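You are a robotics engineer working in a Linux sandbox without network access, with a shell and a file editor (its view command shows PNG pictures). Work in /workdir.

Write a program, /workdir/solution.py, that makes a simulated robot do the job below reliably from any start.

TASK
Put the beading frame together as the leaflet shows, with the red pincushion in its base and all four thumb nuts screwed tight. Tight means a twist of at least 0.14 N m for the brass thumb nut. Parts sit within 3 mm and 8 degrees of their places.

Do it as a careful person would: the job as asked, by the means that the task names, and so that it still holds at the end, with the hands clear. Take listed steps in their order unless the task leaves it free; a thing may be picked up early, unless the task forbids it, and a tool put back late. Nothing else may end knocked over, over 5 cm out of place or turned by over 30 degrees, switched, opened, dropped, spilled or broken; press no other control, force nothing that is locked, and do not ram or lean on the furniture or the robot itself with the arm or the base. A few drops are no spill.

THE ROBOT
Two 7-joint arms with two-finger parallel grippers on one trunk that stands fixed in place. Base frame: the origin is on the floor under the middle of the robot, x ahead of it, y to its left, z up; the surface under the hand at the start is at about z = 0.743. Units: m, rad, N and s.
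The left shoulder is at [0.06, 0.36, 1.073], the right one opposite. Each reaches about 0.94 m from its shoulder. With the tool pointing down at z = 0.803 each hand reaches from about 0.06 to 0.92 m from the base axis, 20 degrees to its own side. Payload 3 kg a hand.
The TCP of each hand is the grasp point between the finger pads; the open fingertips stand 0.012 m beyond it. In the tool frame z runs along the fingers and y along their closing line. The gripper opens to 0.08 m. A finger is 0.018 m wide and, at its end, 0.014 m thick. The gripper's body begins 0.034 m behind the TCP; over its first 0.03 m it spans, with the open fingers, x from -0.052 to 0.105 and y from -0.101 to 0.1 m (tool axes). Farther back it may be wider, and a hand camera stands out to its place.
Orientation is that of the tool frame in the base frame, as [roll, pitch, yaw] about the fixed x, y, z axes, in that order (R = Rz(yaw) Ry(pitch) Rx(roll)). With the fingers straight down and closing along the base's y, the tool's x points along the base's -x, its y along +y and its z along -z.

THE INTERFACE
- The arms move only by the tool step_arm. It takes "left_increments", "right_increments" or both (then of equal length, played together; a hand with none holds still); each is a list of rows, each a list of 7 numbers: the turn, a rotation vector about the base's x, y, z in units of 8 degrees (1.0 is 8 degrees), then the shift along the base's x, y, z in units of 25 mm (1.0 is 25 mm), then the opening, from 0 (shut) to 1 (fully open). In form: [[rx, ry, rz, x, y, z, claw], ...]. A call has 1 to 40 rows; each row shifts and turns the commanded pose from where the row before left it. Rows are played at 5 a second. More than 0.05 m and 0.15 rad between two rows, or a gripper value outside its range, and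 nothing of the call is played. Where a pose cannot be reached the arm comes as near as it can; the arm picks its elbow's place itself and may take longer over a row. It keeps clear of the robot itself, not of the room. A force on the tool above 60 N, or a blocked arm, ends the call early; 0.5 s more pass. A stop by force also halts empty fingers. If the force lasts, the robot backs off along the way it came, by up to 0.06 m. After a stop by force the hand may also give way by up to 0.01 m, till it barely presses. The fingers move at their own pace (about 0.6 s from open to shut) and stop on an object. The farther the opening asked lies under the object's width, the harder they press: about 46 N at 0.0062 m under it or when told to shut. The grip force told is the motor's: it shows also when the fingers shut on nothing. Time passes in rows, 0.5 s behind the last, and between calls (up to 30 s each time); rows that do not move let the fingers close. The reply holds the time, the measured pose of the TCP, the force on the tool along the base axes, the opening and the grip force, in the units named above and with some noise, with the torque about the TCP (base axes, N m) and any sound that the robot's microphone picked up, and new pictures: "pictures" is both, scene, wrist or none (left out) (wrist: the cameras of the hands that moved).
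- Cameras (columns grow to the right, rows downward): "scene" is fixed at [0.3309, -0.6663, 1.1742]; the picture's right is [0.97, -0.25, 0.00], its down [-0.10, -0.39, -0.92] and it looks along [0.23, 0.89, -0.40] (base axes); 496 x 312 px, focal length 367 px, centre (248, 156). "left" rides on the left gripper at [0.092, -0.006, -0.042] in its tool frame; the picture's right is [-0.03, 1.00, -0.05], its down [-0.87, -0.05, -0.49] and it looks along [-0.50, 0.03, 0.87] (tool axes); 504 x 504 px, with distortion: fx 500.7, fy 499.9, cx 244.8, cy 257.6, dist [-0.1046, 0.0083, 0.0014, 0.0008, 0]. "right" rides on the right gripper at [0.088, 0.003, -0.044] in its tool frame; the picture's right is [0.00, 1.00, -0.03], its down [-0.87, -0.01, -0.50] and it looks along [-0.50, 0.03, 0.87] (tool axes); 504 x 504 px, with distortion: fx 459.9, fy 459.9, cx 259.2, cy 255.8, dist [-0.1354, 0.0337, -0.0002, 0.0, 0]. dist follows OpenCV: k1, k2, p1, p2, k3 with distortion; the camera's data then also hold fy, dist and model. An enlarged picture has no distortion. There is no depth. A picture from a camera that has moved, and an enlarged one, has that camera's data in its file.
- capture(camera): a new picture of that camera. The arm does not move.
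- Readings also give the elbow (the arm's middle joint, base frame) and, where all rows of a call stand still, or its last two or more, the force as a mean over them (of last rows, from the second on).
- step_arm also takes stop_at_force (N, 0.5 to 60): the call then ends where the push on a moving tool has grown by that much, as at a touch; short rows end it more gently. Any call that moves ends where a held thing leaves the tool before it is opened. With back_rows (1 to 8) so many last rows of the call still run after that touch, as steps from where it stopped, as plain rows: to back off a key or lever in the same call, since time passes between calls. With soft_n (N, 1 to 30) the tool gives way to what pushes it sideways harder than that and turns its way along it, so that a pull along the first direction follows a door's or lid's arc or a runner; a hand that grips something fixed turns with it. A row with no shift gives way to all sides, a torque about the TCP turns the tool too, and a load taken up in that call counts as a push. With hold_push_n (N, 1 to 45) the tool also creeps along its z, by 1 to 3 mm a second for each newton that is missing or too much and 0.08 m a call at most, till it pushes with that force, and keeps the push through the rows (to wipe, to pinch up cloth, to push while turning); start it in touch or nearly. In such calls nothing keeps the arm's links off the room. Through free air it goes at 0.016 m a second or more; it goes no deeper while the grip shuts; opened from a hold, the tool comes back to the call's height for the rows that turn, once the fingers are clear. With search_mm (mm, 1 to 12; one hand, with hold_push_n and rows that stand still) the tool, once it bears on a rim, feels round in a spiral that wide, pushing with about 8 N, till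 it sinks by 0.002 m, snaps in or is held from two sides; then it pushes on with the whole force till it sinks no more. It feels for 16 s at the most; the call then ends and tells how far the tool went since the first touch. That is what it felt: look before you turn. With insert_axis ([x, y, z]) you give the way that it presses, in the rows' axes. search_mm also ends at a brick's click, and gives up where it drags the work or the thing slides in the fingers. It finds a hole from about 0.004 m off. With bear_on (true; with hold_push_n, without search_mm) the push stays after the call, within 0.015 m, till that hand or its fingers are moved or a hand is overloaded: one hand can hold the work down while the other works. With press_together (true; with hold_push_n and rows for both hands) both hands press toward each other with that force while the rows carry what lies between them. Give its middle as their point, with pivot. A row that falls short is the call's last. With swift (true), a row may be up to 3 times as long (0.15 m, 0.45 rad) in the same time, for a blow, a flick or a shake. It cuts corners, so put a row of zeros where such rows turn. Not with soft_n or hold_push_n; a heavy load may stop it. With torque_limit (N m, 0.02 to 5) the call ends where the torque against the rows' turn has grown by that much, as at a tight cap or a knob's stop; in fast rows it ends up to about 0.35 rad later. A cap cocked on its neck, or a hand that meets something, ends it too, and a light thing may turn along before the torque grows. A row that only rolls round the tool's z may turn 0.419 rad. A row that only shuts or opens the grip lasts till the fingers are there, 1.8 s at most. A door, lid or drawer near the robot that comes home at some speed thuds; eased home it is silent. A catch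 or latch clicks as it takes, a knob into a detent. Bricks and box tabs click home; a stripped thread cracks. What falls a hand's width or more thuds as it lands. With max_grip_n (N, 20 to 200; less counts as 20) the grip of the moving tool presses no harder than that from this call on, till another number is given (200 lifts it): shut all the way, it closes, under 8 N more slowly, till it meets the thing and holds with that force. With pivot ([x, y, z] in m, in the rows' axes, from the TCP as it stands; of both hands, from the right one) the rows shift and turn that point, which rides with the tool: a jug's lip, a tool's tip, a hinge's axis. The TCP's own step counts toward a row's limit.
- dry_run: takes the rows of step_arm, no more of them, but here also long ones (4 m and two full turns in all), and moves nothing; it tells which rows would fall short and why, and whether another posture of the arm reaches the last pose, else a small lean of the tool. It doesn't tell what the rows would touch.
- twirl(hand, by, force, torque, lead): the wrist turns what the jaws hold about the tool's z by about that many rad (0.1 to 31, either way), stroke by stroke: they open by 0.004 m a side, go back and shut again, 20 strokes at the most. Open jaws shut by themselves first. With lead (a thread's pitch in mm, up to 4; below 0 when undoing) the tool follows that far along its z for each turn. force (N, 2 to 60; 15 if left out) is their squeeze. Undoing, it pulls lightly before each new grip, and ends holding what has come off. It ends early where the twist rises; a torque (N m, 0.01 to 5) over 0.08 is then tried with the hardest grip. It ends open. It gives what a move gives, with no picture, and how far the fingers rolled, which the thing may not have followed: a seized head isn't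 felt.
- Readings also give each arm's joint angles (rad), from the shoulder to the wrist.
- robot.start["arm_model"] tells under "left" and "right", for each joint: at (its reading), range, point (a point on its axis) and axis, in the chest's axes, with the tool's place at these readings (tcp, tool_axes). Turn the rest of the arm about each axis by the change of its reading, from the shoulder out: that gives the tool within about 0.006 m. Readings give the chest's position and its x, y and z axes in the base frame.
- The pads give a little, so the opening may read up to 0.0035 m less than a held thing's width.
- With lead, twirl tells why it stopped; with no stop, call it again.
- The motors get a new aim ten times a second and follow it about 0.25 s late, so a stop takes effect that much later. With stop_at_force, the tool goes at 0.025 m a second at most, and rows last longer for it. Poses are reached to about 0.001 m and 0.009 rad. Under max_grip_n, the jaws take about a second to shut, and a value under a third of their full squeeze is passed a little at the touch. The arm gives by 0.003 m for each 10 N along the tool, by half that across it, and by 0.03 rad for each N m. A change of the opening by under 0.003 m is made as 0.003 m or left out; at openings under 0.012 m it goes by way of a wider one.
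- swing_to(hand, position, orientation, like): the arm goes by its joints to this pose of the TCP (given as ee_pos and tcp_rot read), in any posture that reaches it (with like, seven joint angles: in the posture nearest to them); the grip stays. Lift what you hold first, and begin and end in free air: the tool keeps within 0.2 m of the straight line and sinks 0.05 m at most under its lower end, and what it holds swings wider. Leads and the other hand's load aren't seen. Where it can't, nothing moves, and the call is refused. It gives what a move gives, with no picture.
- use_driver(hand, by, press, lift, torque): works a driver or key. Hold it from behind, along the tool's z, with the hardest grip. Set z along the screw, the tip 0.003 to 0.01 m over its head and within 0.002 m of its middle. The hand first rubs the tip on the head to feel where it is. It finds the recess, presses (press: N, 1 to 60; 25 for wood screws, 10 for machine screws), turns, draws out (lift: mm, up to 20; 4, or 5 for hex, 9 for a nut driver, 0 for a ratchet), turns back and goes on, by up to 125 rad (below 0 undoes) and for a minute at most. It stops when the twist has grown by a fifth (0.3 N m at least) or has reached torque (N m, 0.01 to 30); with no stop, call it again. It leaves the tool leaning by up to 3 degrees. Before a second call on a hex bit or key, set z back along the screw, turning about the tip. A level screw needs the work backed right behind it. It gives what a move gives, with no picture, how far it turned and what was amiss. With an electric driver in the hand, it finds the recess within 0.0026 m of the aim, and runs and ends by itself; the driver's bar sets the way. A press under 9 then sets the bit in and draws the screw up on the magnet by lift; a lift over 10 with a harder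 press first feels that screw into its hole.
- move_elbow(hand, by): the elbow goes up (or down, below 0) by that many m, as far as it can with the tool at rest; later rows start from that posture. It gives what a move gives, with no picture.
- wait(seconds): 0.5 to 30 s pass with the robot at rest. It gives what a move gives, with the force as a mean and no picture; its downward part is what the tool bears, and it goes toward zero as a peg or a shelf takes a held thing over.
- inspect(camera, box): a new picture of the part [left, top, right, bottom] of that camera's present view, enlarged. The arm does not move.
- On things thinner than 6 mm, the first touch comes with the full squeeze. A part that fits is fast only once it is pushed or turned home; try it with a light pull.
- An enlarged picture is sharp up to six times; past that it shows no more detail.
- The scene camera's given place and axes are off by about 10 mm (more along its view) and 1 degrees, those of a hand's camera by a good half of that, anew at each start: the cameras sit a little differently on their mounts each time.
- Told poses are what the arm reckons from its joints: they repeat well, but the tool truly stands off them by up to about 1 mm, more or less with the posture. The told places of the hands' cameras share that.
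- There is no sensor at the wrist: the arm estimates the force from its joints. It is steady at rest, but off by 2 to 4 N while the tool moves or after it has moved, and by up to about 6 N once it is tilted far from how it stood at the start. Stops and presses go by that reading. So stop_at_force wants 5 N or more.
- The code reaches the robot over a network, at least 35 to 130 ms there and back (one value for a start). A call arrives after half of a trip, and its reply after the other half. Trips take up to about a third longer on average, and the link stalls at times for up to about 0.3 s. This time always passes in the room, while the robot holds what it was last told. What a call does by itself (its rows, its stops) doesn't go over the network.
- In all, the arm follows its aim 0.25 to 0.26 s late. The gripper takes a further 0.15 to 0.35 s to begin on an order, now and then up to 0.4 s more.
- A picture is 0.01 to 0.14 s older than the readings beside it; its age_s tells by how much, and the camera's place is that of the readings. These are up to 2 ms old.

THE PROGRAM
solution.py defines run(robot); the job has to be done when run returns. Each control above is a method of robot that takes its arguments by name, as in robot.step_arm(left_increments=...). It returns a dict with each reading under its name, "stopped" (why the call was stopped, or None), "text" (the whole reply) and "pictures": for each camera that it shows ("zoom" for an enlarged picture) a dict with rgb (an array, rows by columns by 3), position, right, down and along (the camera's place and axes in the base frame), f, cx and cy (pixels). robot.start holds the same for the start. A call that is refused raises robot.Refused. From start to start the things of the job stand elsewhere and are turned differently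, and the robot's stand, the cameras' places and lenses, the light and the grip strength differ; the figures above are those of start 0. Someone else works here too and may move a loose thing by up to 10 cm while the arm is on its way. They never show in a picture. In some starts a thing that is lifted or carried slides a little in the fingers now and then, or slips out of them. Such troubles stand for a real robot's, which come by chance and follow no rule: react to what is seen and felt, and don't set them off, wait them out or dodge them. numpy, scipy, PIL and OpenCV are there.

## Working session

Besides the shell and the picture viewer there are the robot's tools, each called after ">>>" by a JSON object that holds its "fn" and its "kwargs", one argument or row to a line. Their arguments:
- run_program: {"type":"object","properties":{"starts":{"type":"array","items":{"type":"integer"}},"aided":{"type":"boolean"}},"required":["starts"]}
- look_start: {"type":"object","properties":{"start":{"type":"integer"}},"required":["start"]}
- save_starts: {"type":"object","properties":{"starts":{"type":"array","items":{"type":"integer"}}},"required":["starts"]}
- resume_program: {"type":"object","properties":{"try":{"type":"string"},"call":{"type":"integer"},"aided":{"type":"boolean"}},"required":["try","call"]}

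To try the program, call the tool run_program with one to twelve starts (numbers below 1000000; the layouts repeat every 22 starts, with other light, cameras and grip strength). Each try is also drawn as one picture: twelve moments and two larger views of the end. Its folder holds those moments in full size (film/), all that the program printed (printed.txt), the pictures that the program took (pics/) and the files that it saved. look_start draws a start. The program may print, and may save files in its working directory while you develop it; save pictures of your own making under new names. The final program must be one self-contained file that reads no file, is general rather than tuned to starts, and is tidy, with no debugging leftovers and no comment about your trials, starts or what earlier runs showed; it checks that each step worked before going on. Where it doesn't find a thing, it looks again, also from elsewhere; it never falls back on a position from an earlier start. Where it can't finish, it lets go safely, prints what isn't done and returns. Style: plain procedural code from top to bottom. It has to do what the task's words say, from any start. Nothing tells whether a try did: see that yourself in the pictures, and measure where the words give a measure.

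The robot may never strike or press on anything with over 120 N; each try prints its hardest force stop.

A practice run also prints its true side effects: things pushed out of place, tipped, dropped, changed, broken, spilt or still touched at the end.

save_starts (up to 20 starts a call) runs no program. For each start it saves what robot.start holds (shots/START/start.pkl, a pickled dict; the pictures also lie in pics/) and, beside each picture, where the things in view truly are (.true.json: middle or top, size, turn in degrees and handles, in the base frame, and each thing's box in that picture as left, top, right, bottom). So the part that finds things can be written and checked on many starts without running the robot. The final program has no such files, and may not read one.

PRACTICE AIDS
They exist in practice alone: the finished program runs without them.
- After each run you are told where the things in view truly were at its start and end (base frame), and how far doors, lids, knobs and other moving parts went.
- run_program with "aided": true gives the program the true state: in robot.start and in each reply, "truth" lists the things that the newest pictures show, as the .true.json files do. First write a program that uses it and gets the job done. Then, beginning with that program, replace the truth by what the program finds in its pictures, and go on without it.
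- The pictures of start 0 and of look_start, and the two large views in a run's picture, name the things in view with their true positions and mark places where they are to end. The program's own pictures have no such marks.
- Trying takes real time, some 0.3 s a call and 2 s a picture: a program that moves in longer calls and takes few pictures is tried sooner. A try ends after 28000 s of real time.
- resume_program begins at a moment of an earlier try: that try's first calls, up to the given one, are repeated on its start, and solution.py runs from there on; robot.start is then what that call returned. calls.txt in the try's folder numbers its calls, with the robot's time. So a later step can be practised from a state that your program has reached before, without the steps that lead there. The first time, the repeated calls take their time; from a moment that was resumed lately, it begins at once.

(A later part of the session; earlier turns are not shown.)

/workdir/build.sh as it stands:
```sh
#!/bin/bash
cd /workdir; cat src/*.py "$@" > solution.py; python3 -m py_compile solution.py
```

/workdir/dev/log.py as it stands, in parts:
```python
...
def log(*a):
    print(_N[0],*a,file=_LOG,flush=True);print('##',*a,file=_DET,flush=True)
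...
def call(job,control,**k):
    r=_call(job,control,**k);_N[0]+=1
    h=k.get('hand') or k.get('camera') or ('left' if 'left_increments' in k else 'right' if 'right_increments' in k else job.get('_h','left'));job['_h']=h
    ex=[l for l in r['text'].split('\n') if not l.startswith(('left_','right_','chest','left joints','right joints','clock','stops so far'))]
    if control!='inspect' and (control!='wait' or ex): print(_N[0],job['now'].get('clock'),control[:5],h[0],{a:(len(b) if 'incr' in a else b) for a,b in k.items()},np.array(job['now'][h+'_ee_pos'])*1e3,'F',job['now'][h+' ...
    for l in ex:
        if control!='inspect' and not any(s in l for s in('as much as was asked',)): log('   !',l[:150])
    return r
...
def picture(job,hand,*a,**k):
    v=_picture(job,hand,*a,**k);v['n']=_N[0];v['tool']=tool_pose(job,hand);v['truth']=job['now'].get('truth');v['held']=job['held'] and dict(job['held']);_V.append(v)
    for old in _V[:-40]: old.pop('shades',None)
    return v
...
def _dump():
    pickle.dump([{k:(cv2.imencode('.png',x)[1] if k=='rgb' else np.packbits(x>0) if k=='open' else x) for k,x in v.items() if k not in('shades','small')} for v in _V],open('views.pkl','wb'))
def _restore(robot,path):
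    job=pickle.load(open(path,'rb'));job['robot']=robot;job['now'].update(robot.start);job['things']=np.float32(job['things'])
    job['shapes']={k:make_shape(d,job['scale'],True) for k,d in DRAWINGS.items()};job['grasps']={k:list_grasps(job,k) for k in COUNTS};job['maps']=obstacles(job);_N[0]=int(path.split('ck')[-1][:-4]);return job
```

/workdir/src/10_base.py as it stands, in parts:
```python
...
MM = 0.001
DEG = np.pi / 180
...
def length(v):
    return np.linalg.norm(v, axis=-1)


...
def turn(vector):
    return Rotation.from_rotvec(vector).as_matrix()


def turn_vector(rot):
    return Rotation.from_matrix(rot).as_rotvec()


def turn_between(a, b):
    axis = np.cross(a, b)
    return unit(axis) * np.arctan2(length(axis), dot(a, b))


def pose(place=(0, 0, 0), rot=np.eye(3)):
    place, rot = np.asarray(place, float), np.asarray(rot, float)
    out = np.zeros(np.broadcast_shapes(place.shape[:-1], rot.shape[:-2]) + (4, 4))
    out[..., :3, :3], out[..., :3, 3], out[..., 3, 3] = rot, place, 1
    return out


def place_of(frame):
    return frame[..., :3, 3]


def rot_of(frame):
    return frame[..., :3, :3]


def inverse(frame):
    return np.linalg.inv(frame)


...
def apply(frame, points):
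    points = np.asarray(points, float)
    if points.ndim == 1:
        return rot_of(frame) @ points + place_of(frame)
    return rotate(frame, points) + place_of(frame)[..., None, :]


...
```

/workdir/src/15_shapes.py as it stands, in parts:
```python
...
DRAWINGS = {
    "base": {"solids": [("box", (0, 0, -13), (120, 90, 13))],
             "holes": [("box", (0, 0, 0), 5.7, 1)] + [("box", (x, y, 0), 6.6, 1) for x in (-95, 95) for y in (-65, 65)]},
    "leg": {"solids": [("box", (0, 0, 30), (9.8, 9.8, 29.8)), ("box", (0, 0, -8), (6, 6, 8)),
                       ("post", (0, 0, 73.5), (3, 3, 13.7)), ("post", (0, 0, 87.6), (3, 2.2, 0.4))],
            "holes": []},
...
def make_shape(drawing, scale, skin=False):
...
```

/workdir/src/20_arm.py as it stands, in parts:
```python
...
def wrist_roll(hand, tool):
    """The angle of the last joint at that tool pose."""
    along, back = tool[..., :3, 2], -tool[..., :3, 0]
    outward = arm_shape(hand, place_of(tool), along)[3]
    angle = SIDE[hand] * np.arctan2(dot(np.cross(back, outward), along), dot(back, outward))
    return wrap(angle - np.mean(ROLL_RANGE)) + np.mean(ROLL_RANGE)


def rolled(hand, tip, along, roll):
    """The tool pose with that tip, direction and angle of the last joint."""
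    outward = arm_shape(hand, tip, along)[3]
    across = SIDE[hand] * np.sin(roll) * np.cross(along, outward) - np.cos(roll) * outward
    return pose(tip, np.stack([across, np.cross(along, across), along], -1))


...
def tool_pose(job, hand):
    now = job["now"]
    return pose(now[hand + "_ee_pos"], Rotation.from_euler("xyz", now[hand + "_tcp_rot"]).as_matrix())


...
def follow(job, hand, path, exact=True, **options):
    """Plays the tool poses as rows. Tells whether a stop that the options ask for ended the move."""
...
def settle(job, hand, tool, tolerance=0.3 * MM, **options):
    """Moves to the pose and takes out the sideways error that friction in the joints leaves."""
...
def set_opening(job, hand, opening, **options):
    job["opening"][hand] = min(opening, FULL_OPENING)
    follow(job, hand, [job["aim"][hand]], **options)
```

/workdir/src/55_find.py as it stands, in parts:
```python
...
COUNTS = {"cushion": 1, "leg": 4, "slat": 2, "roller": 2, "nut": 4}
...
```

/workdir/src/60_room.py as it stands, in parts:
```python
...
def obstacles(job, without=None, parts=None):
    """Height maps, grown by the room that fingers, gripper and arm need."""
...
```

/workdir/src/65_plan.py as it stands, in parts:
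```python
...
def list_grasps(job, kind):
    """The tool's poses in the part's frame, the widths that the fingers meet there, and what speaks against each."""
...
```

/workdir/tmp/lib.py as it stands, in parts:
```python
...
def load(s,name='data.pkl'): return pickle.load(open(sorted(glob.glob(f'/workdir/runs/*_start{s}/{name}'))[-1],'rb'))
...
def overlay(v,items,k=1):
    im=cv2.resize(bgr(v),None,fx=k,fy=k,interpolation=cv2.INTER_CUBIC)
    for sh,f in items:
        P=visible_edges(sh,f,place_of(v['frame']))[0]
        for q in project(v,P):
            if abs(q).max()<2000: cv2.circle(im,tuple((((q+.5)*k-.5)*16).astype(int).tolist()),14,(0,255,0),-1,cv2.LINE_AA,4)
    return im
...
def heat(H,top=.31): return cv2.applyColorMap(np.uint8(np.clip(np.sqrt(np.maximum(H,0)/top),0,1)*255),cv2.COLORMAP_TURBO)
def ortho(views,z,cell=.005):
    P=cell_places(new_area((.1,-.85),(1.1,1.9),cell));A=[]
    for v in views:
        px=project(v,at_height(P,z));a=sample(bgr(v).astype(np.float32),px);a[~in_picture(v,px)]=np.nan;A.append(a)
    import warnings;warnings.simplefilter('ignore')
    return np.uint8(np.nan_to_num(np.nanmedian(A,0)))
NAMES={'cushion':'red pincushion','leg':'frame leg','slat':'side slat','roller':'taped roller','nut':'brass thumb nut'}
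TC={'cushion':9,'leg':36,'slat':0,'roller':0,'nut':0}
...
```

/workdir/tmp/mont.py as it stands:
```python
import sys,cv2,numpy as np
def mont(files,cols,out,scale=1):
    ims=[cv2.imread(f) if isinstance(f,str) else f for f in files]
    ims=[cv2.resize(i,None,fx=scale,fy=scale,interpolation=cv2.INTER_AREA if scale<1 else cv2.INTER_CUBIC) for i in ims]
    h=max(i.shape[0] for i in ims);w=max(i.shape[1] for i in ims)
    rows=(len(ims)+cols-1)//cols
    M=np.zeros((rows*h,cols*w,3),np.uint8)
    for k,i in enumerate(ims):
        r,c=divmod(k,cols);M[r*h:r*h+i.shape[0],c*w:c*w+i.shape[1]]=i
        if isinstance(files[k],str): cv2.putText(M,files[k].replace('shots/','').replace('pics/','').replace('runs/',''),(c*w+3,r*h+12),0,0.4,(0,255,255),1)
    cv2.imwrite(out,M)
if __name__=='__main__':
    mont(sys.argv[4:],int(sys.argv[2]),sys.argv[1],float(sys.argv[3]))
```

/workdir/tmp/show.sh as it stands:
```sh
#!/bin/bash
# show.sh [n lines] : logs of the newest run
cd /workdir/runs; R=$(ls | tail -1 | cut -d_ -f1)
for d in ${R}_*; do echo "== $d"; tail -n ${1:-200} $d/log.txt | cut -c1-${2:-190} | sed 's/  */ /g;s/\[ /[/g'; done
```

```bash
cd /workdir && tmp/show.sh
```

```text
== 013_start0
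94 stock [624.2 154.7 767.1] 0.9313 [('c', 54), ('l', 67), ('l', 66), ('l', 64), ('l', 63), ('s', 86), ('s', 83), ('r', 79), ('r', 77), ('n', 71), ('n', 71), ('n', 70), ('n', 62)]
111 examine cushion [-0.3 0.3 -0.1] tilt 0 0.56
111 TAKE cushion right [759.2 -69.5 777.5] cost 0.3 tilt 8 open 54 
121 hold [-0. 0. 0.] [-0. -0.1 -0. ] 0.23/0.26 w 0.0297
129 seat [623.9 154.8 767.4] [-0.3 0.1 0.3] [0. -0. -0.] 0.10 0.66 tilt 7
132 hold [-0.1 0.1 -0.1] [-0. -0. -0.] 0.24/0.25 w 0.0297
136 lower [0.1 -0. 0.9] [-0. 0.1 0. ]
144 sits [-0.2 0.4 1.6] [0.3 0.4 -0. ] 0.67 t 237.5 real 140
157 examine leg [-0.6 0.5 -1.4] tilt 0 0.57
157 TAKE leg left [633.9 -85.3 813.4] cost 0.6 tilt 0 open 33 
170 hold [-1.1 -0.6 -0.1] [0.1 -2.6 -0.1] 0.61/0.75 w 0.0178
178 seat [706.9 222.9 767.7] [-0.3 0.4 0.6] [-0. 0. 0.] 0.47 0.71 tilt 3
181 hold [0.1 0.4 0. ] [-0.2 0.1 0. ] 0.62/0.64 w 0.0178
184 lower [0.2 -0.6 -0.1] [-0.3 0.2 0. ]
193 sits [-0.3 0.8 0.9] [0.2 0.2 0.1] 0.61 t 302.5 real 180
206 examine leg [-1.1 1.4 -0.2] tilt 1 0.51
206 TAKE leg right [683.3 -101.6 814.5] cost 0.6 tilt 1 open 33 
217 hold [-0. 0.5 0.3] [-0.2 -1.5 0. ] 0.70/0.80 w 0.0178
226 seat [657.2 53. 768.1] [-0.2 0.3 1. ] [-0. 0. -0.] 0.43 0.67 tilt 2
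229 hold [-0.1 -0.6 -0. ] [0.2 -0.1 -0.1] 0.64/0.68 w 0.0178
236 lower [0.2 0.4 0.3] [0.3 -0.1 0.1]
245 sits [-0.6 0.6 0.6] [0.1 0.2 -0.2] 0.56 t 362.3 real 217
258 examine leg [-1.3 0.6 -0.4] tilt 1 0.52
258 TAKE leg left [698.3 -52.3 814.4] cost 0.7 tilt 8 open 33 
269 hold [-0.2 -0.3 0.3] [0. -2.8 -0.1] 0.62/0.76 w 0.0178
277 seat [591. 256.8 767.5] [-0. 0.2 0.4] [-0. -0. -0.] 0.38 0.57 tilt 5
280 hold [2.5 -0.3 0.2] [-0.1 1.1 -0.1] 0.43/0.62 w 0.0178
288 ! the left tool went since the first touch: [-0.0032, 0.0014, 0.0001]
288 ! stopped in row 4 (left hand): it sank and bears again, or is held from two sides; the commanded pose is now the measured one
288 lower [-3.1 1.9 2.6] [-0.7 -1.1 0. ]
297 sits [-1.3 0.4 1. ] [0.1 0. 0.1] 0.52 t 439.0 real 260
310 examine leg [-1.3 0.9 -0.8] tilt 0 0.51
310 TAKE leg right [650.6 -35.5 814.2] cost 0.6 tilt 0 open 33 
320 hold [-0.1 -0.5 -0.4] [0.3 -1.9 -0. ] 0.57/0.70 w 0.0178
328 seat [540.6 86.9 767.6] [-0.6 0.1 0.4] [0. 0. 0.] 0.22 0.50 tilt 2
331 hold [-0. -0. -0.] [0. -0.1 0. ] 0.63/0.66 w 0.0178
338 lower [0.3 0.4 1. ] [0. 0.2 -0.1]
347 sits [-0.6 0.8 -0.1] [0.2 0.1 1.2] 0.48 t 497.9 real 292
360 examine slat [-0.1 0.2 -0.3] tilt 0 0.75
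360 TAKE slat left [535.1 360.7 769.6] cost 0.5 tilt 8 open 36 
371 hold [-0.5 -0.1 0.1] [-0. -0.5 -0. ] 0.74/0.85 w 0.0216
380 seat [647.8 240.2 828.9] [-1.3 0.6 1.2] [0. 0. 0.5] 0.50 0.57 tilt 7
383 hold [-0. 0. -0.] [-0. 0. 0.] 0.86/0.85 w 0.0216
390 lower [0.3 -0.6 -0.7] [0.1 0.3 0.2]
398 sits [-0.6 -0.1 0.9] [0.7 -0.2 0.6] 0.59 t 572.3 real 334
408 examine slat [-0. 0.1 0.5] tilt 0 0.75
408 TAKE slat left [551.4 411.2 770.1] cost 0.9 tilt 8 open 27 
418 hold [-0.5 0. -0.1] [0. -0.4 -0. ] 0.68/0.73 w 0.0216
426 seat [598.8 70.2 828.5] [-0.6 0.4 0.9] [-0. 0. 0.4] 0.54 0.63 tilt 7
429 hold [0.1 -0.1 4.5] [-0. 8.6 -0.1] 0.60/0.80 w 0.0216
436 lower [0.9 -0. 3.3] [-0.2 -0.5 -0.2]
444 sits [-0.6 0.1 0.3] [0.5 -0. -0.2] 0.56 t 644.0 real 375
458 examine roller [-0.2 0.1 0.1] tilt 0 0.55
458 TAKE roller left [544. 505. 775.5] cost 0.4 tilt 8 open 34 
469 hold [0.1 -0.2 0.1] [-3.6 -0.3 -0.6] 0.52/0.56 w 0.0198
477 seat [681.6 138.4 839.7] [-0.7 0.7 1.8] [-0. -0. 0.3] 0.61 0.73 tilt 9
481 hold [0.1 0.1 -0. ] [0.7 0. 0.2] 0.66/0.69 w 0.0198
488 lower [0.3 -0.8 -0.7] [0.2 0. 0.1]
496 sits [-0.4 1.2 0.3] [0.3 0.6 0.7] 0.67 t 717.6 real 417
509 examine roller [-0.4 0.2 -0.2] tilt 180 0.67
509 TAKE roller left [551.8 452.6 775.4] cost 0.4 tilt 8 open 34 
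523 hold [0.1 0. 0. ] [-3.8 -0.2 -0.5] 0.49/0.52 w 0.0198
531 seat [564.6 171.4 838.2] [-1.6 -0.3 0.3] [-0. 0. 0.3] 0.54 0.62 tilt 9
535 hold [-0.1 0.1 -1.7] [1.2 -1.4 0.4] 0.58/0.64 w 0.0198
542 lower [0.9 -0.5 1.6] [-0.4 -0.2 -0.1]
550 sits [-1.2 0.1 0.2] [0.2 0.5 0.2] 0.65 t 789.8 real 473
563 examine nut [0.9 0. -0.3] tilt 0 0.72
563 TAKE nut right [705.3 -191.7 766.8] cost 0.5 tilt 0 open 38 
574 hold [1.2 0.2 -0.3] [-0. 2.1 -0. ] 0.66/0.81 w 0.0229
580 seat [540.6 86.9 851.2] [-0.7 0.1 1.1] [0. 0. 0.] 0.52 0.51 tilt 2
583 hold [0. -0.1 0. ] [-0. -0. -0.] 0.80/0.84 w 0.0229
590 lower [0.2 0.9 0.4] [-0.2 -0.1 0.2]
590 at nut
590 ep(job)
 ~~~~~~~~~^^^^^
 File "solution.py", line 1603, in next_step
 return set_aside(job) if held["stopover"] or held["tries"] > 2 else mount(job)
 ~~~~~^^^^^
 File "solution.py", line 1535, in mount
 screw_down(job, hand, target)
 ~~~~~~~~~~^^^^^^^^^^^^^^^^^^^
 File "solution.py", line 1661, in screw_down
 job['_target']=target;_save(job,f'ck{_N[0]}.pkl');log('at nut');raise KeyError('stop')
 ^^^^^^^^^^^^^^^^^^^^^^
KeyError: 'stop'

== 013_start5
91 stock [628.8 88.3 772.5] 0.9781 [('c', 65), ('l', 61), ('l', 61), ('l', 61), ('l', 59), ('s', 80), ('s', 78), ('r', 76), ('r', 74), ('n', 74), ('n', 69), ('n', 68), ('n', 68)]
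101 examine cushion [0.2 0.7 3. ] tilt 0 0.58
101 TAKE cushion left [348.1 -281.3 782.2] cost 4.5 tilt 67 open 56 
114 hold [-2. 0.2 1.4] [0. 0.4 0. ] 0.23/0.30 w 0.0312
115 ! heard: thud
115 ! stopped in row 7 (left hand): the held thing left the tool; the commanded pose is now the measured one
115 TROUBLE the cushion left the fingers
```

```bash
cd /workdir && cat >> tmp/lib.py <<'E'
def run_dir(R): return glob.glob(f'/workdir/runs/{R}')[0]
def views(R):
    V=pickle.load(open(run_dir(R)+'/views.pkl','rb'))
    for v in V:
        v['rgb']=cv2.imdecode(v['rgb'],1);h,w=v['rgb'].shape[:2];v['open']=np.float32(np.unpackbits(v['open'])[:h*w].reshape(h,w))
    return {v['n']:v for v in V}
def ck(R,n=None,maps=False):
    L=sorted(int(p.split('ck')[-1][:-4]) for p in glob.glob(run_dir(R)+'/ck*.pkl'));n=max(k for k in L if n is None or k<=n)
    job=pickle.load(open(run_dir(R)+f'/ck{n}.pkl','rb'));job['things']=np.float32(job['things'])
    job['shapes']={k:make_shape(d,job['scale'],maps) for k,d in DRAWINGS.items()}
    if maps: job['grasps']={k:list_grasps(job,k) for k in COUNTS};job['maps']=obstacles(job)
    return job
def label(im,t):
    im=im.copy();cv2.putText(im,str(t),(5,25),0,.9,(0,255,255),2);return im
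E
cat > tmp/a.py <<'E'
from lib import *
V=views('013_start0');job=ck('013_start0')
H=[n for n,v in V.items() if v['held']]
print(H);print(V[170]['truth'][:2])
ims=[]
for n,m in((121,125),(170,174),(269,273),(280,None),(429,None),(469,473),(535,None),(574,577)):
    v=V[n];h=V[min(k for k in H if k>n)]['held'] if m else v['held']
    ims.append(label(cv2.resize(overlay(v,[(job['shapes'][h['kind']],v['tool']@h['frame'])]),(500,500)),n))
mont(ims,4,'/tmp/m.png',.8)
E
cd tmp && python3 a.py
```

```text
[121, 126, 129, 132, 170, 175, 178, 181, 217, 222, 226, 229, 269, 274, 277, 280, 320, 325, 328, 331, 371, 375, 376, 379, 380, 383, 418, 421, 422, 425, 426, 429, 469, 472, 473, 476, 477, 481, 523, 526, 527, 530, 531, 535, 574, 577, 580, 583]
[{'name': 'red pincushion', 'centre': [0.625, 0.155, 0.776], 'size': [0.04, 0.04, 0.045], 'yaw': 100.0, 'tilt': 0, 'foot_top_z': [0.753, 0.798]}, {'name': 'frame leg', 'centre': [0.699, -0.052, 0.796], 'size': [0.019, 0.019, 0.097], 'yaw': 71.0, 'tilt': 0, 'foot_top_z': [0.748, 0.845]}]
```

View /tmp/m.png

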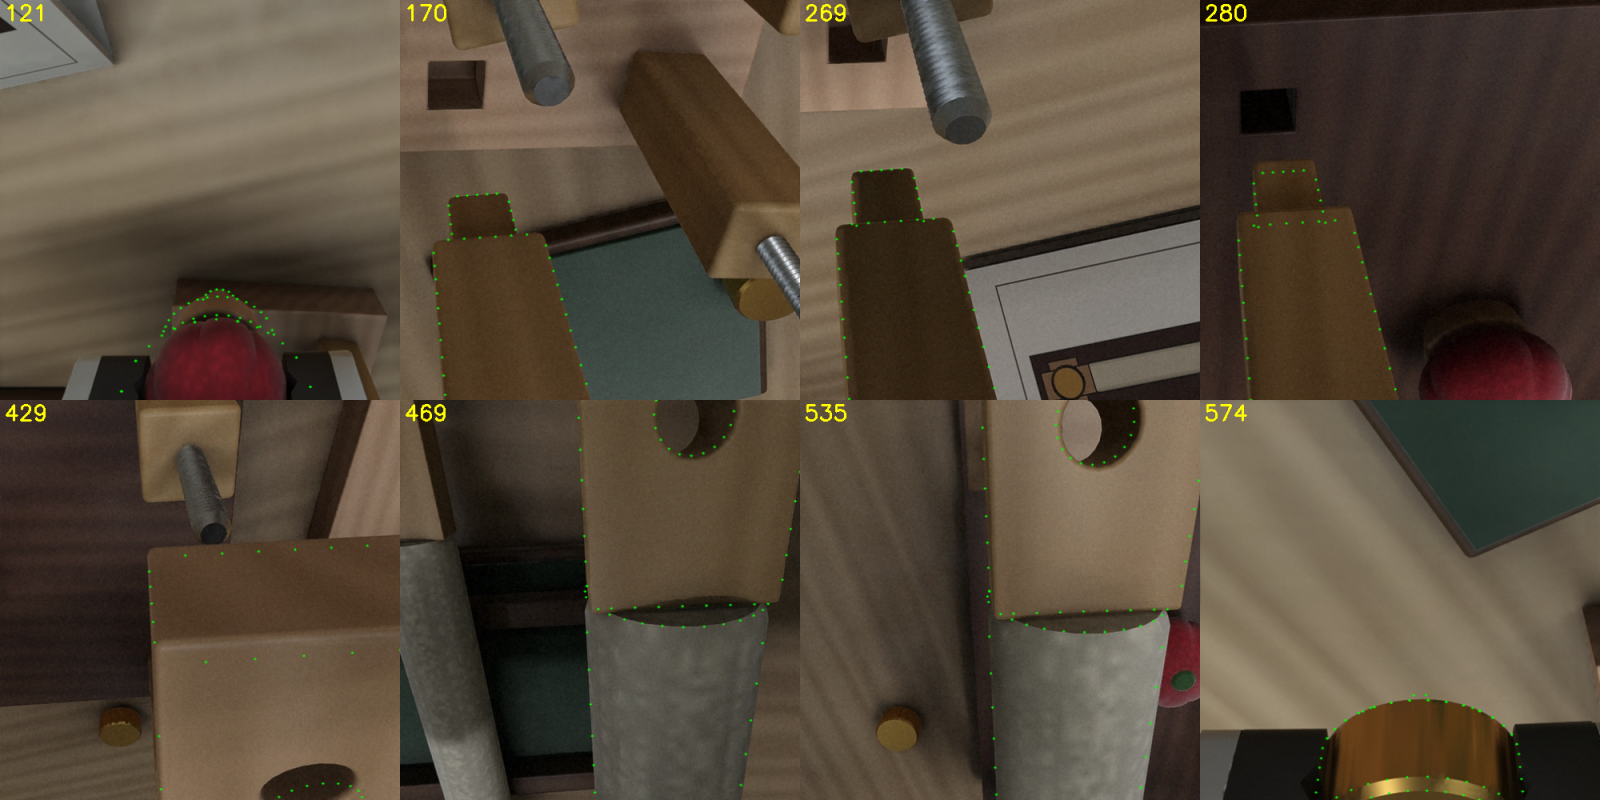

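```bash
cd /workdir/tmp && cat > slides.py <<'E'
from lib import *
np.set_printoptions(precision=1)
for R in sys.argv[1:]:
  V=views(R)
  for n,v in V.items():
    h=v['held']
    if not h: continue
    c=apply(v['tool']@h['frame'],Z*TC[h['kind']]*MM*.95)
    T=[t for t in v['truth'] or [] if t['name']==NAMES[h['kind']] and length(c-t['centre'])<.03]
    if T: print(n,h['kind'],'true',apply(inverse(v['tool']),T[0]['centre'])*1e3,T[0]['tilt'],'est',apply(inverse(v['tool']),c)*1e3,'%.1f'%(np.arccos((v['tool']@h['frame'])[2,2])/DEG))
E
python3 slides.py 013_start0 013_start5; grep -n -A8 "TAKE cush" ../runs/013_start5/detail.txt | cut -c1-220; grep -A16 "TAKE nut" ../runs/013_start0/detail.txt | cut -c1-200;  tail -22 ../runs/013_start0/detail.txt | head -10 | cut -c1-260
```

```text
121 cushion true [-1.8  0.1 14.6] 0 est [-1.9  0.  13.1] 0.1
126 cushion true [-1.5  0.4 13.7] 0 est [-1.9  0.1 13.1] 0.1
129 cushion true [-1.5  0.4 14.2] 0 est [-1.9  0.1 13.1] 0.1
132 cushion true [-1.4  0.4 13.8] 0 est [-1.9  0.1 13.1] 0.1
170 leg true [ 0.8  0.4 17.6] 0 est [ 0.6  0.  18.2] 0.4
175 leg true [ 0.7  0.1 18.2] 2 est [ 1.1 -0.5 18.1] 0.3
178 leg true [-0.1  0.5 18. ] 2 est [ 1.1 -0.5 18.1] 0.3
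181 leg true [ 0.1  0.1 18.1] 2 est [ 1.1 -0.5 18.1] 0.3
217 leg true [ 0.7  0.2 17.6] 0 est [-0.8  0.  17.5] 0.5
222 leg true [-0.5 -0.5 18.3] 2 est [ 0.1  0.4 17.9] 0.4
226 leg true [-0.2 -0.2 18.4] 2 est [ 0.1  0.4 17.9] 0.4
229 leg true [ 0.5 -0.1 18.3] 2 est [ 0.1  0.4 17.9] 0.4
269 leg true [ 1.7  0.  17.9] 0 est [ 1.   0.  17.3] 1.0
274 leg true [ 2.3  0.1 19.5] 3 est [ 2.4 -0.3 17.4] 0.3
277 leg true [ 2.5 -0.5 20.4] 3 est [ 2.4 -0.3 17.4] 0.3
280 leg true [ 1.7 -0.5 19.8] 3 est [ 2.4 -0.3 17.4] 0.3
320 leg true [ 1.4 -0.9 17.8] 0 est [ 0.3  0.  17.5] 0.1
325 leg true [ 0.9 -0.2 17.1] 2 est [ 1.3 -0.3 17.2] 0.1
328 leg true [ 0.7 -0.3 18. ] 2 est [ 1.3 -0.3 17.2] 0.1
331 leg true [ 1.3 -0.3 17.8] 2 est [ 1.3 -0.3 17.2] 0.1
371 slat true [-0.5  0.3  2.3] 0 est [-0.1  0.   2.6] 0.2
375 slat true [-0.3 -0.   2.8] 8 est [-0.7 -0.1  2.7] 7.3
376 slat true [-0.3 -0.   2.8] 8 est [-0.7 -0.1  2.7] 7.3
379 slat true [-0.7 -0.6  2.4] 1 est [-0.7 -0.1  2.7] 0.2
380 slat true [-0.7 -0.6  2.4] 1 est [-0.7 -0.1  2.7] 0.2
383 slat true [ 0.1 -0.6  2.5] 1 est [-0.7 -0.1  2.7] 0.2
418 slat true [-0.5  0.5  3.6] 0 est [-0.3 -0.   3.7] 0.0
421 slat true [-0.9 -0.   4.3] 8 est [-0.8  0.   3.6] 7.1
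422 slat true [-0.9 -0.   4.3] 8 est [-0.8  0.   3.6] 7.1
425 slat true [ 0.  -0.5  3.5] 1 est [-0.8  0.   3.6] 0.3
426 slat true [ 0.  -0.5  3.5] 1 est [-0.8  0.   3.6] 0.3
429 slat true [-0.5 -0.1  5.1] 1 est [-0.8  0.   3.6] 0.3
469 roller true [-0.2 -0.4  3.3] 0 est [-0.1  0.   3.2] 0.2
472 roller true [-0.5  0.3  2.8] 4 est [ 0.  -0.2  3.2] 0.2
473 roller true [-0.5  0.3  2.8] 4 est [ 0.  -0.2  3.2] 0.2
476 roller true [-0.9  0.4  2.4] 4 est [ 0.  -0.2  3.2] 0.2
477 roller true [0.1 0.2 2.5] 4 est [ 0.  -0.2  3.2] 0.2
481 roller true [-0.7 -0.   3.5] 4 est [ 0.  -0.2  3.2] 0.2
523 roller true [-0.9 -0.2  2.5] 0 est [-0.7  0.   3.2] 179.6
526 roller true [-0.4  0.4  2.7] 4 est [-0.6  0.   3.2] 179.8
527 roller true [-0.4  0.4  2.7] 4 est [-0.6  0.   3.2] 179.8
530 roller true [-0.7  0.4  3. ] 4 est [-0.6  0.   3.2] 179.8
531 roller true [-0.7  0.4  3. ] 4 est [-0.6  0.   3.2] 179.8
535 roller true [-1.1  0.2  2.9] 4 est [-0.6  0.   3.2] 180.0
574 nut true [ 0.2 -0.5  7.4] 0 est [-0.1 -0.   6.9] 0.0
577 nut true [ 0.4 -0.1  7.7] 2 est [1.  0.2 6.6] 0.2
580 nut true [-0.6  0.1  7. ] 2 est [1.  0.2 6.6] 0.2
583 nut true [ 0.3 -0.3  7. ] 2 est [1.  0.2 6.6] 0.2
114 cushion true [-9.6 -0.2  6.4] 0 est [-8.9  0.   6.2] 0.0
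44:## TAKE cushion left [ 348.1 -281.3  782.2] cost 4.5 tilt 67 open 56 
45-102 186.4 step_ l {'left_increments': 8} [ 403.5 -212.4 1086.9] F [-1.2, 0.2, -0.8] T [0.12, 0.06, -0.14] w 0.0562 []
46-103 187.7 step_ l {'left_increments': 3} [ 348.9 -281.4 1086.7] F [-0.6, 1.1, -1.0] T [0.1, 0.25, -0.08] w 0.0562 []
47-104 189.7 step_ l {'left_increments': 7} [ 349.1 -281.   842.4] F [-0.6, 1.5, -0.8] T [0.2, 0.04, -0.16] w 0.0562 []
48-107 193.1 step_ l {'left_increments': 2, 'stop_at_force': 10} [ 349.3 -280.7  806.8] F [-0.3, -0.7, -0.3] T [0.34, 0.06, -0.25] w 0.0562 []
49-108 193.9 step_ l {'left_increments': 1, 'stop_at_force': 10} [ 348.9 -281.6  806.7] F [-0.8, 0.4, -2.2] T [0.16, 0.09, -0.15] w 0.0562 []
50-109 194.7 step_ l {'left_increments': 1, 'stop_at_force': 10} [ 348.3 -281.1  805.6] F [-1.2, 0.2, -1.0] T [0.25, 0.09, -0.07] w 0.0562 []
51-   settled False [ 0.2  0.2 -0.6] [-0.1 -0.1  0.3]
52-110 196.2 step_ l {'left_increments': 1, 'stop_at_force': 10} [ 348.1 -280.7  781.8] F [-1.7, 0.5, -0.7] T [0.24, -0.12, 0.0] w 0.0562 []
## TAKE nut right [ 705.3 -191.7  766.8] cost 0.5 tilt 0 open 38 
564 824.6 step_ r {'right_increments': 20} [ 703.4 -191.2  824.6] F [0.5, -0.7, 2.4] T [0.14, 0.35, -0.13] w 0.0381 []
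567 828.1 step_ r {'right_increments': 2, 'stop_at_force': 10} [ 702.3 -190.6  787.8] F [1.4, -1.7, 0.8] T [0.22, 0.35, -0.03] w 0.0381 []
568 828.8 step_ r {'right_increments': 1, 'stop_at_force': 10} [ 704.4 -191.2  790. ] F [-0.4, -0.1, -0.1] T [-0.01, 0.15, -0.08] w 0.0381 []
569 829.6 step_ r {'right_increments': 1, 'stop_at_force': 10} [ 705.4 -191.5  791.1] F [0.6, -0.3, 0.4] T [-0.02, 0.28, -0.21] w 0.0381 []
   settled False [0.1 0.2 0.3] [-0.2  0.1 -0.3]
570 831.1 step_ r {'right_increments': 1, 'stop_at_force': 10} [ 704.9 -191.5  766.2] F [0.0, -0.8, 0.1] T [0.1, 0.14, -0.01] w 0.0381 []
571 832.2 step_ r {'right_increments': 1, 'max_grip_n': 200} [ 705.3 -191.8  766.6] F [-0.5, -1.5, 1.4] T [0.21, 0.08, 0.03] w 0.0229 []
572 834.0 step_ r {'right_increments': 6} [ 704.5 -191.6  826.5] F [-0.5, -0.6, 1.8] T [0.09, 0.23, -0.03] w 0.0229 []
##   hold [ 1.2  0.2 -0.3] [-0.   2.1 -0. ] 0.66/0.81 w 0.0229
575 838.1 step_ r {'right_increments': 10} [599.4  96.5 933.4] F [1.7, -1.5, 0.4] T [0.19, 0.3, 0.06] w 0.0229 []
578 840.7 step_ r {'right_increments': 3} [522.4  91.  928.1] F [0.9, -3.1, 1.3] T [0.4, 0.32, -0.08] w 0.0229 []
##   seat [540.6  86.9 851.2] [-0.7  0.1  1.1] [0. 0. 0.] 0.52 0.51 tilt 2
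581 843.2 step_ r {'right_increments': 2} [539.6  88.2 888. ] F [0.3, 0.0, 0.6] T [0.0, 0.35, -0.09] w 0.0229 []
##   hold [ 0.  -0.1  0. ] [-0. -0. -0.] 0.80/0.84 w 0.0229
584 846.1 step_ r {'right_increments': 1, 'stop_at_force': 8} [539.8  88.4 866.5] F [0.6, -0.7, -0.1] T [0.14, 0.31, -0.09] w 0.0229 []
585 846.9 step_ r {'right_increments': 1, 'stop_at_force': 8} [540.1  88.3 867.7] F [1.8, -2.0, 0.4] T [0.18, 0.47, -0.1] w 0.0229 []
585 846.9 step_ r {'right_increments': 1, 'stop_at_force': 8} [540.1  88.3 867.7] F [1.8, -2.0, 0.4] T [0.18, 0.47, -0.1] w 0.0229 []
586 847.7 step_ r {'right_increments': 1, 'stop_at_force': 8} [540.8  87.  867.6] F [0.9, -1.3, 0.0] T [0.21, 0.41, -0.1] w 0.0229 []
587 848.4 step_ r {'right_increments': 1, 'stop_at_force': 8} [540.3  88.1 868.1] F [1.6, 0.5, 2.2] T [-0.04, 0.47, 0.06] w 0.0229 []
588 849.3 step_ r {'right_increments': 1, 'stop_at_force': 8} [540.2  87.4 867.9] F [-0.3, -0.9, 1.3] T [0.21, 0.21, -0.12] w 0.0229 []
589 850.1 step_ r {'right_increments': 1, 'stop_at_force': 8} [540.1  87.4 867.9] F [-0.3, -0.8, 1.2] T [0.17, 0.19, -0.12] w 0.0229 []
   settled False [-0.2 -0.3  0.1] [-0.2  0.1  0.2]
590 851.3 step_ r {'right_increments': 1, 'stop_at_force': 8} [540.5  88.6 864.2] F [1.5, -1.4, 0.3] T [0.31, 0.22, 0.03] w 0.0229 ["stopped in row 1 (right hand): the force on the tool changed by as much as was asked; the commanded pose now lies on the row's 
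##   lower [0.2 0.9 0.4] [-0.2 -0.1  0.2]
## at nut
## ep(job)
```

```bash
cd /workdir/tmp && cat > a.py <<'E'
from lib import *
ims=[]
for R in('013_start0','013_start5'):
    V=views(R);job=ck(R,95);S=[v for n,v in V.items() if v['frame'][2,3]>1.24 and v['f']<600]
    ims+=[ortho(S,job['table'],.0025),cv2.resize(heat(job['things']-job['table']),(760,440))];print(len(S))
mont(ims,2,'/tmp/m.png',.9)
E
python3 a.py
```

```text
10
9
```

View /tmp/m.png

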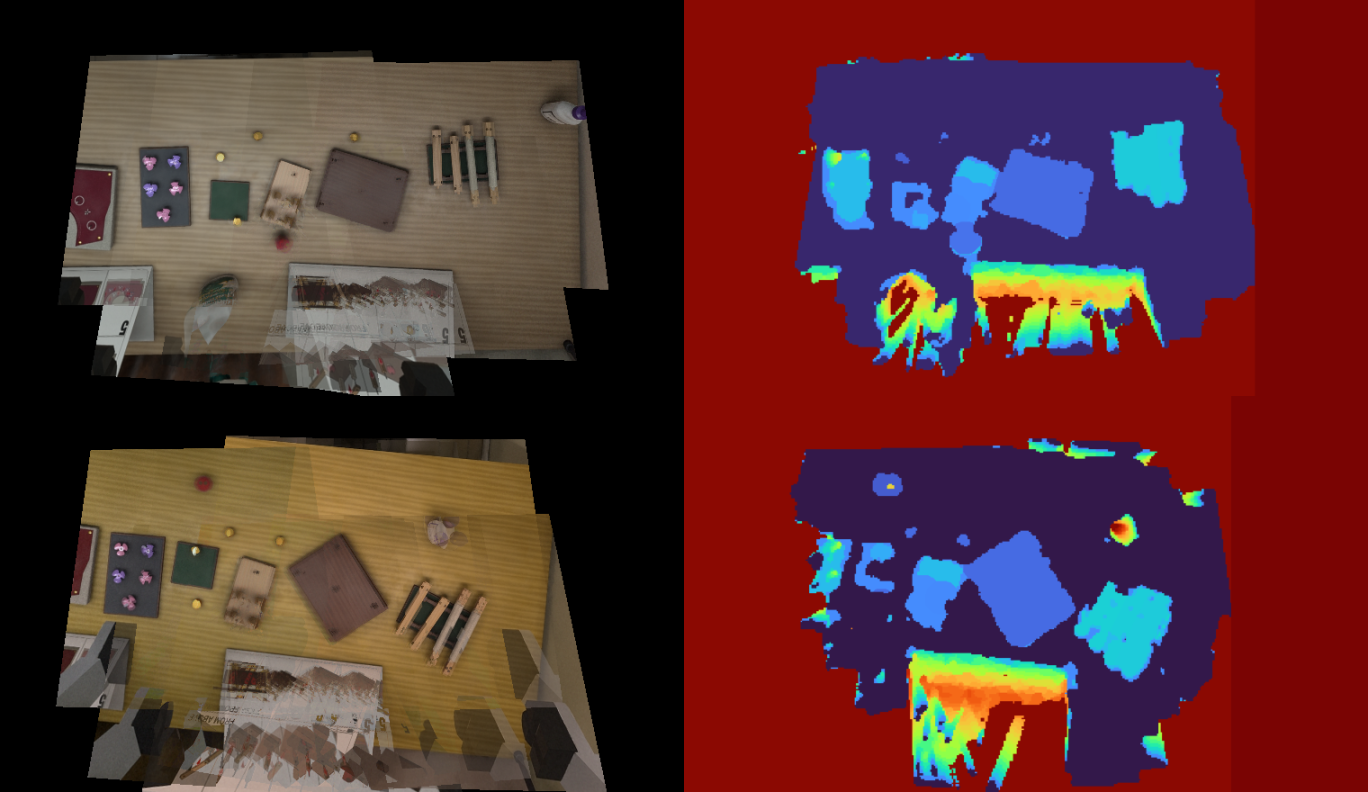

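```bash
cd /workdir
cat > dev/n1.py <<'E'
def tr(job,h):
    picture(job,h);p=place_of(job['_target'])
    log('truth',[(t['name'][:7],t['centre'],t['yaw'],t['tilt'],t['foot_top_z']) for t in job['now']['truth'] if 'base' in t['name'] or ('nut' in t['name'] and length(p-t['centre'])<.04)],'tcp',place_of(tool_pose(job,h))*1e3,'j7',job['now'][h+'_joint angles'][6],job['now'][h+'_wrist_force'],job['now'][h+'_torque'],job['now'][h+'_grip_width'],job['now']['clock'])
def run(robot):
    job=_restore(robot,'/workdir/runs/013_start0/ck590.pkl');h='right'
    tr(job,h)
    for i in range(9):
        r=call(job,'twirl',hand=h,by=5,force=15,torque=.2,lead=1.0 if i<2 else .01);tr(job,h)
        if r['stopped']: break
    _dump()
E
./build.sh dev/log.py dev/n1.py
```

```text
(no output)
```

>>> {"fn": "resume_program", "kwargs": {
  "try": "013_start0",
  "call": 590,
  "aided": true
}}

```text
start 0: the program ran to its end; ended at 1036 s after 23 calls; force stops 0; side effects: the hand isn't clear of frame roller; picture: runs/014_start0/film.png
truly, at the start (base frame, m): red pincushion middle [0.76, -0.07, 0.766], turned 88.0 degrees; frame leg middle [0.702, -0.054, 0.796], turned 71.0 degrees; frame leg middle [0.685, -0.103, 0.796], turned 157.0 degrees; frame leg middle [0.652, -0.037, 0.796], turned 174.0 degrees; frame leg middle [0.635, -0.086, 0.796], turned 71.0 degrees; side slat middle [0.535, 0.36, 0.767], turned 92.0 degrees; taped roller middle [0.552, 0.452, 0.772], turned -174.0 degrees; side slat middle [0.551, 0.411, 0.767], turned 95.0 degrees; taped roller middle [0.544, 0.505, 0.772], turned 4.0 degrees; brass thumb nut middle [0.48, 0.132, 0.75], turned -179.0 degrees; brass thumb nut middle [0.535, -0.239, 0.75], turned 47.0 degrees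; brass thumb nut middle [0.478, -0.137, 0.75], turned -8.0 degrees; brass thumb nut middle [0.706, -0.192, 0.759], turned 176.0 degrees; leg block middle [0.636, -0.059, 0.753], turned -109.0 degrees; nut board middle [0.655, -0.215, 0.748], turned -93.0 degrees; spray bottle middle [0.895, -0.238, 0.878], turned -68.0 degrees
truly, at the end (base frame, m): red pincushion middle [0.624, 0.155, 0.776], turned 101.0 degrees; frame leg middle [0.658, 0.053, 0.802], turned 166.0 degrees; frame leg middle [0.541, 0.086, 0.802], turned 161.0 degrees; frame leg middle [0.706, 0.224, 0.802], turned 74.0 degrees; side slat middle [0.648, 0.24, 0.828], turned 74.0 degrees; taped roller middle [0.565, 0.171, 0.838], turned 74.0 degrees; side slat middle [0.599, 0.07, 0.828], turned 75.0 degrees; taped roller middle [0.681, 0.139, 0.838], turned 74.0 degrees; brass thumb nut middle [0.48, 0.132, 0.75], turned -179.0 degrees; brass thumb nut middle [0.535, -0.239, 0.75], turned 47.0 degrees; brass thumb nut middle [0.478, -0.137, 0.75], turned -8.0 degrees; brass thumb nut middle [0.541, 0.086, 0.851], turned 144.0 degrees; beading frame base middle [0.623, 0.155, 0.755], turned -106.0 degrees; leg block middle [0.634, -0.058, 0.753], turned -109.0 degrees; nut board middle [0.655, -0.215, 0.748], turned -93.0 degrees; bar board middle [0.549, 0.433, 0.753], turned -86.0 degrees
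```

```bash
cd /workdir && tmp/show.sh 100 330
```

```text
== 014_start0
592 truth [('brass t', [0.54, 0.088, 0.856], -123.0, 1, [0.85, 0.863]), ('beading', [0.623, 0.155, 0.755], -106.0, 0, [0.743, 0.767])] tcp [540.3 87.7 863.5] j7 -0.881 [1.4, -1.3, 0.1] [0.21, 0.24, 0.07] 0.0229 852.9
593 ! fingers rolled: 4.992
593 ! strokes: 3
595 truth [('brass t', [0.541, 0.086, 0.855], -48.0, 0, [0.848, 0.861]), ('beading', [0.623, 0.155, 0.755], -106.0, 0, [0.743, 0.767])] tcp [541.1 85.6 862.4] j7 0.593 [-0.6, -0.8, 1.2] [-0.03, 0.29, -0.08] 0.0363 873.5
596 ! fingers rolled: 4.992
596 ! strokes: 4
598 truth [('brass t', [0.541, 0.086, 0.854], 27.0, 0, [0.848, 0.861]), ('beading', [0.623, 0.155, 0.755], -106.0, 0, [0.743, 0.767])] tcp [541.1 85.3 862.7] j7 -0.665 [0.5, -1.0, -0.2] [0.22, 0.25, -0.1] 0.0363 904.8
599 ! fingers rolled: 4.992
599 ! strokes: 3
601 truth [('brass t', [0.541, 0.086, 0.853], 101.0, 0, [0.847, 0.86]), ('beading', [0.623, 0.155, 0.755], -106.0, 0, [0.743, 0.767])] tcp [541.5 84.3 862.8] j7 1.035 [-0.3, -1.4, 1.2] [0.06, 0.18, -0.21] 0.0374 926.2
602 ! fingers rolled: 4.992
602 ! strokes: 3
604 truth [('brass t', [0.541, 0.086, 0.853], 177.0, 0, [0.846, 0.859]), ('beading', [0.623, 0.155, 0.755], -106.0, 0, [0.743, 0.767])] tcp [541.4 84.2 863.1] j7 -0.195 [-0.4, -1.5, 1.6] [0.17, 0.22, 0.15] 0.0363 957.0
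605 ! fingers rolled: 4.992
605 ! strokes: 3
607 truth [('brass t', [0.541, 0.086, 0.852], -109.0, 0, [0.845, 0.858]), ('beading', [0.623, 0.155, 0.755], -106.0, 0, [0.743, 0.767])] tcp [541.4 84. 863.9] j7 1.503 [-0.1, -1.5, 1.5] [0.2, 0.16, -0.06] 0.0363 978.4
608 ! fingers rolled: 4.992
608 ! strokes: 3
610 truth [('brass t', [0.541, 0.086, 0.851], -34.0, 0, [0.845, 0.858]), ('beading', [0.623, 0.155, 0.755], -106.0, 0, [0.743, 0.767])] tcp [542.1 83.7 864.2] j7 0.281 [1.7, -1.0, 0.8] [-0.1, 0.47, 0.01] 0.0361 1008.0
611 ! fingers rolled: 2.985
611 ! strokes: 4
611 ! stopped: the twist at the wrist rose to the torque asked for
613 truth [('brass t', [0.541, 0.086, 0.851], 144.0, 0, [0.844, 0.857]), ('beading', [0.623, 0.155, 0.755], -106.0, 0, [0.743, 0.767])] tcp [541.4 82.7 864.3] j7 -0.508 [0.3, -1.1, 0.8] [0.24, 0.09, -0.17] 0.0361 1035.8
```

```bash
cd /workdir && tail -3 runs/014_start0/calls.txt; cat > dev/n2.py <<'E'
def run(robot):
    job=_restore(robot,'/workdir/runs/013_start0/ck590.pkl');h='right';_N[0]=613
    job['held']=None;job['aim'][h]=tool_pose(job,h);job['opening'][h]=.036
    T=rolled(h,np.array([.5408,.0860,.8625]),-Z,-2.5)
    if job['now']['right_joint angles'][6]>9: pass
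    log(wrist_roll(h,job['aim'][h]),job['now']['right_joint angles'][6])
    T=pose(place_of(T),turn(turn_between(job['aim'][h][:3,2],-Z))@rot_of(job['aim'][h])@turn(-1.0*Z))
    settle(job,h,T)
    def step(a):
        follow(job,h,[job['aim'][h]@pose(rot=turn(a*Z))],exact=False);t1=job['now'][h+'_torque'][2]
        call(job,'wait',seconds=.6);t2=job['now'][h+'_torque'][2]
        picture(job,h);p=place_of(job['_target'])
        log('cmd %.1f lag %.3f'%(turn_vector(rot_of(T).T@rot_of(job['aim'][h]))[2]/DEG,turn_vector(rot_of(tool_pose(job,h)).T@rot_of(job['aim'][h]))[2]),t1,t2,job['now'][h+'_wrist_force'],[t['yaw'] for t in job['now']['truth'] if 'base' in t['name'] or length(p-t['centre'])<.06])
    for i in range(8): step(.04)
    set_opening(job,h,0,max_grip_n=200);log('shut')
    for i in range(30): step(.04)
E
./build.sh dev/log.py dev/n2.py
```

```text
611 1034.5 s twirl
612 1035.8 s wait
613 1035.9 s inspect
```

>>> {"fn": "resume_program", "kwargs": {
  "try": "014_start0",
  "call": 613,
  "aided": true
}}

```text
start 0: the program ran to its end; ended at 1119 s after 121 calls; force stops 0; side effects: frame nut is still touched; picture: runs/015_start0/film.png
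truly, at the start (base frame, m): red pincushion middle [0.76, -0.07, 0.766], turned 88.0 degrees; frame leg middle [0.702, -0.054, 0.796], turned 71.0 degrees; frame leg middle [0.685, -0.103, 0.796], turned 157.0 degrees; frame leg middle [0.652, -0.037, 0.796], turned 174.0 degrees; frame leg middle [0.635, -0.086, 0.796], turned 71.0 degrees; side slat middle [0.535, 0.36, 0.767], turned 92.0 degrees; taped roller middle [0.552, 0.452, 0.772], turned -174.0 degrees; side slat middle [0.551, 0.411, 0.767], turned 95.0 degrees; taped roller middle [0.544, 0.505, 0.772], turned 4.0 degrees; brass thumb nut middle [0.48, 0.132, 0.75], turned -179.0 degrees; brass thumb nut middle [0.535, -0.239, 0.75], turned 47.0 degrees; brass thumb nut middle [0.478, -0.137, 0.75], turned -8.0 degrees; brass thumb nut middle [0.706, -0.192, 0.759], turned 176.0 degrees; leg block middle [0.636, -0.059, 0.753], turned -109.0 degrees; nut board middle [0.655, -0.215, 0.748], turned -93.0 degrees; spray bottle middle [0.895, -0.238, 0.878], turned -68.0 degrees
truly, at the end (base frame, m): red pincushion middle [0.624, 0.155, 0.776], turned 101.0 degrees; frame leg middle [0.59, 0.257, 0.802], turned -16.0 degrees; frame leg middle [0.657, 0.053, 0.802], turned 166.0 degrees; frame leg middle [0.541, 0.087, 0.802], turned 154.0 degrees; frame leg middle [0.706, 0.223, 0.802], turned 74.0 degrees; side slat middle [0.648, 0.24, 0.828], turned 74.0 degrees; taped roller middle [0.565, 0.171, 0.838], turned 74.0 degrees; side slat middle [0.599, 0.07, 0.828], turned 75.0 degrees; taped roller middle [0.681, 0.139, 0.838], turned 74.0 degrees; brass thumb nut middle [0.48, 0.132, 0.75], turned -179.0 degrees; brass thumb nut middle [0.535, -0.239, 0.75], turned 47.0 degrees; brass thumb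 nut middle [0.478, -0.137, 0.75], turned -8.0 degrees; brass thumb nut middle [0.541, 0.087, 0.851], turned 138.0 degrees; beading frame base middle [0.623, 0.155, 0.755], turned -106.0 degrees; leg block middle [0.634, -0.058, 0.753], turned -109.0 degrees; nut board middle [0.655, -0.215, 0.748], turned -93.0 degrees
```

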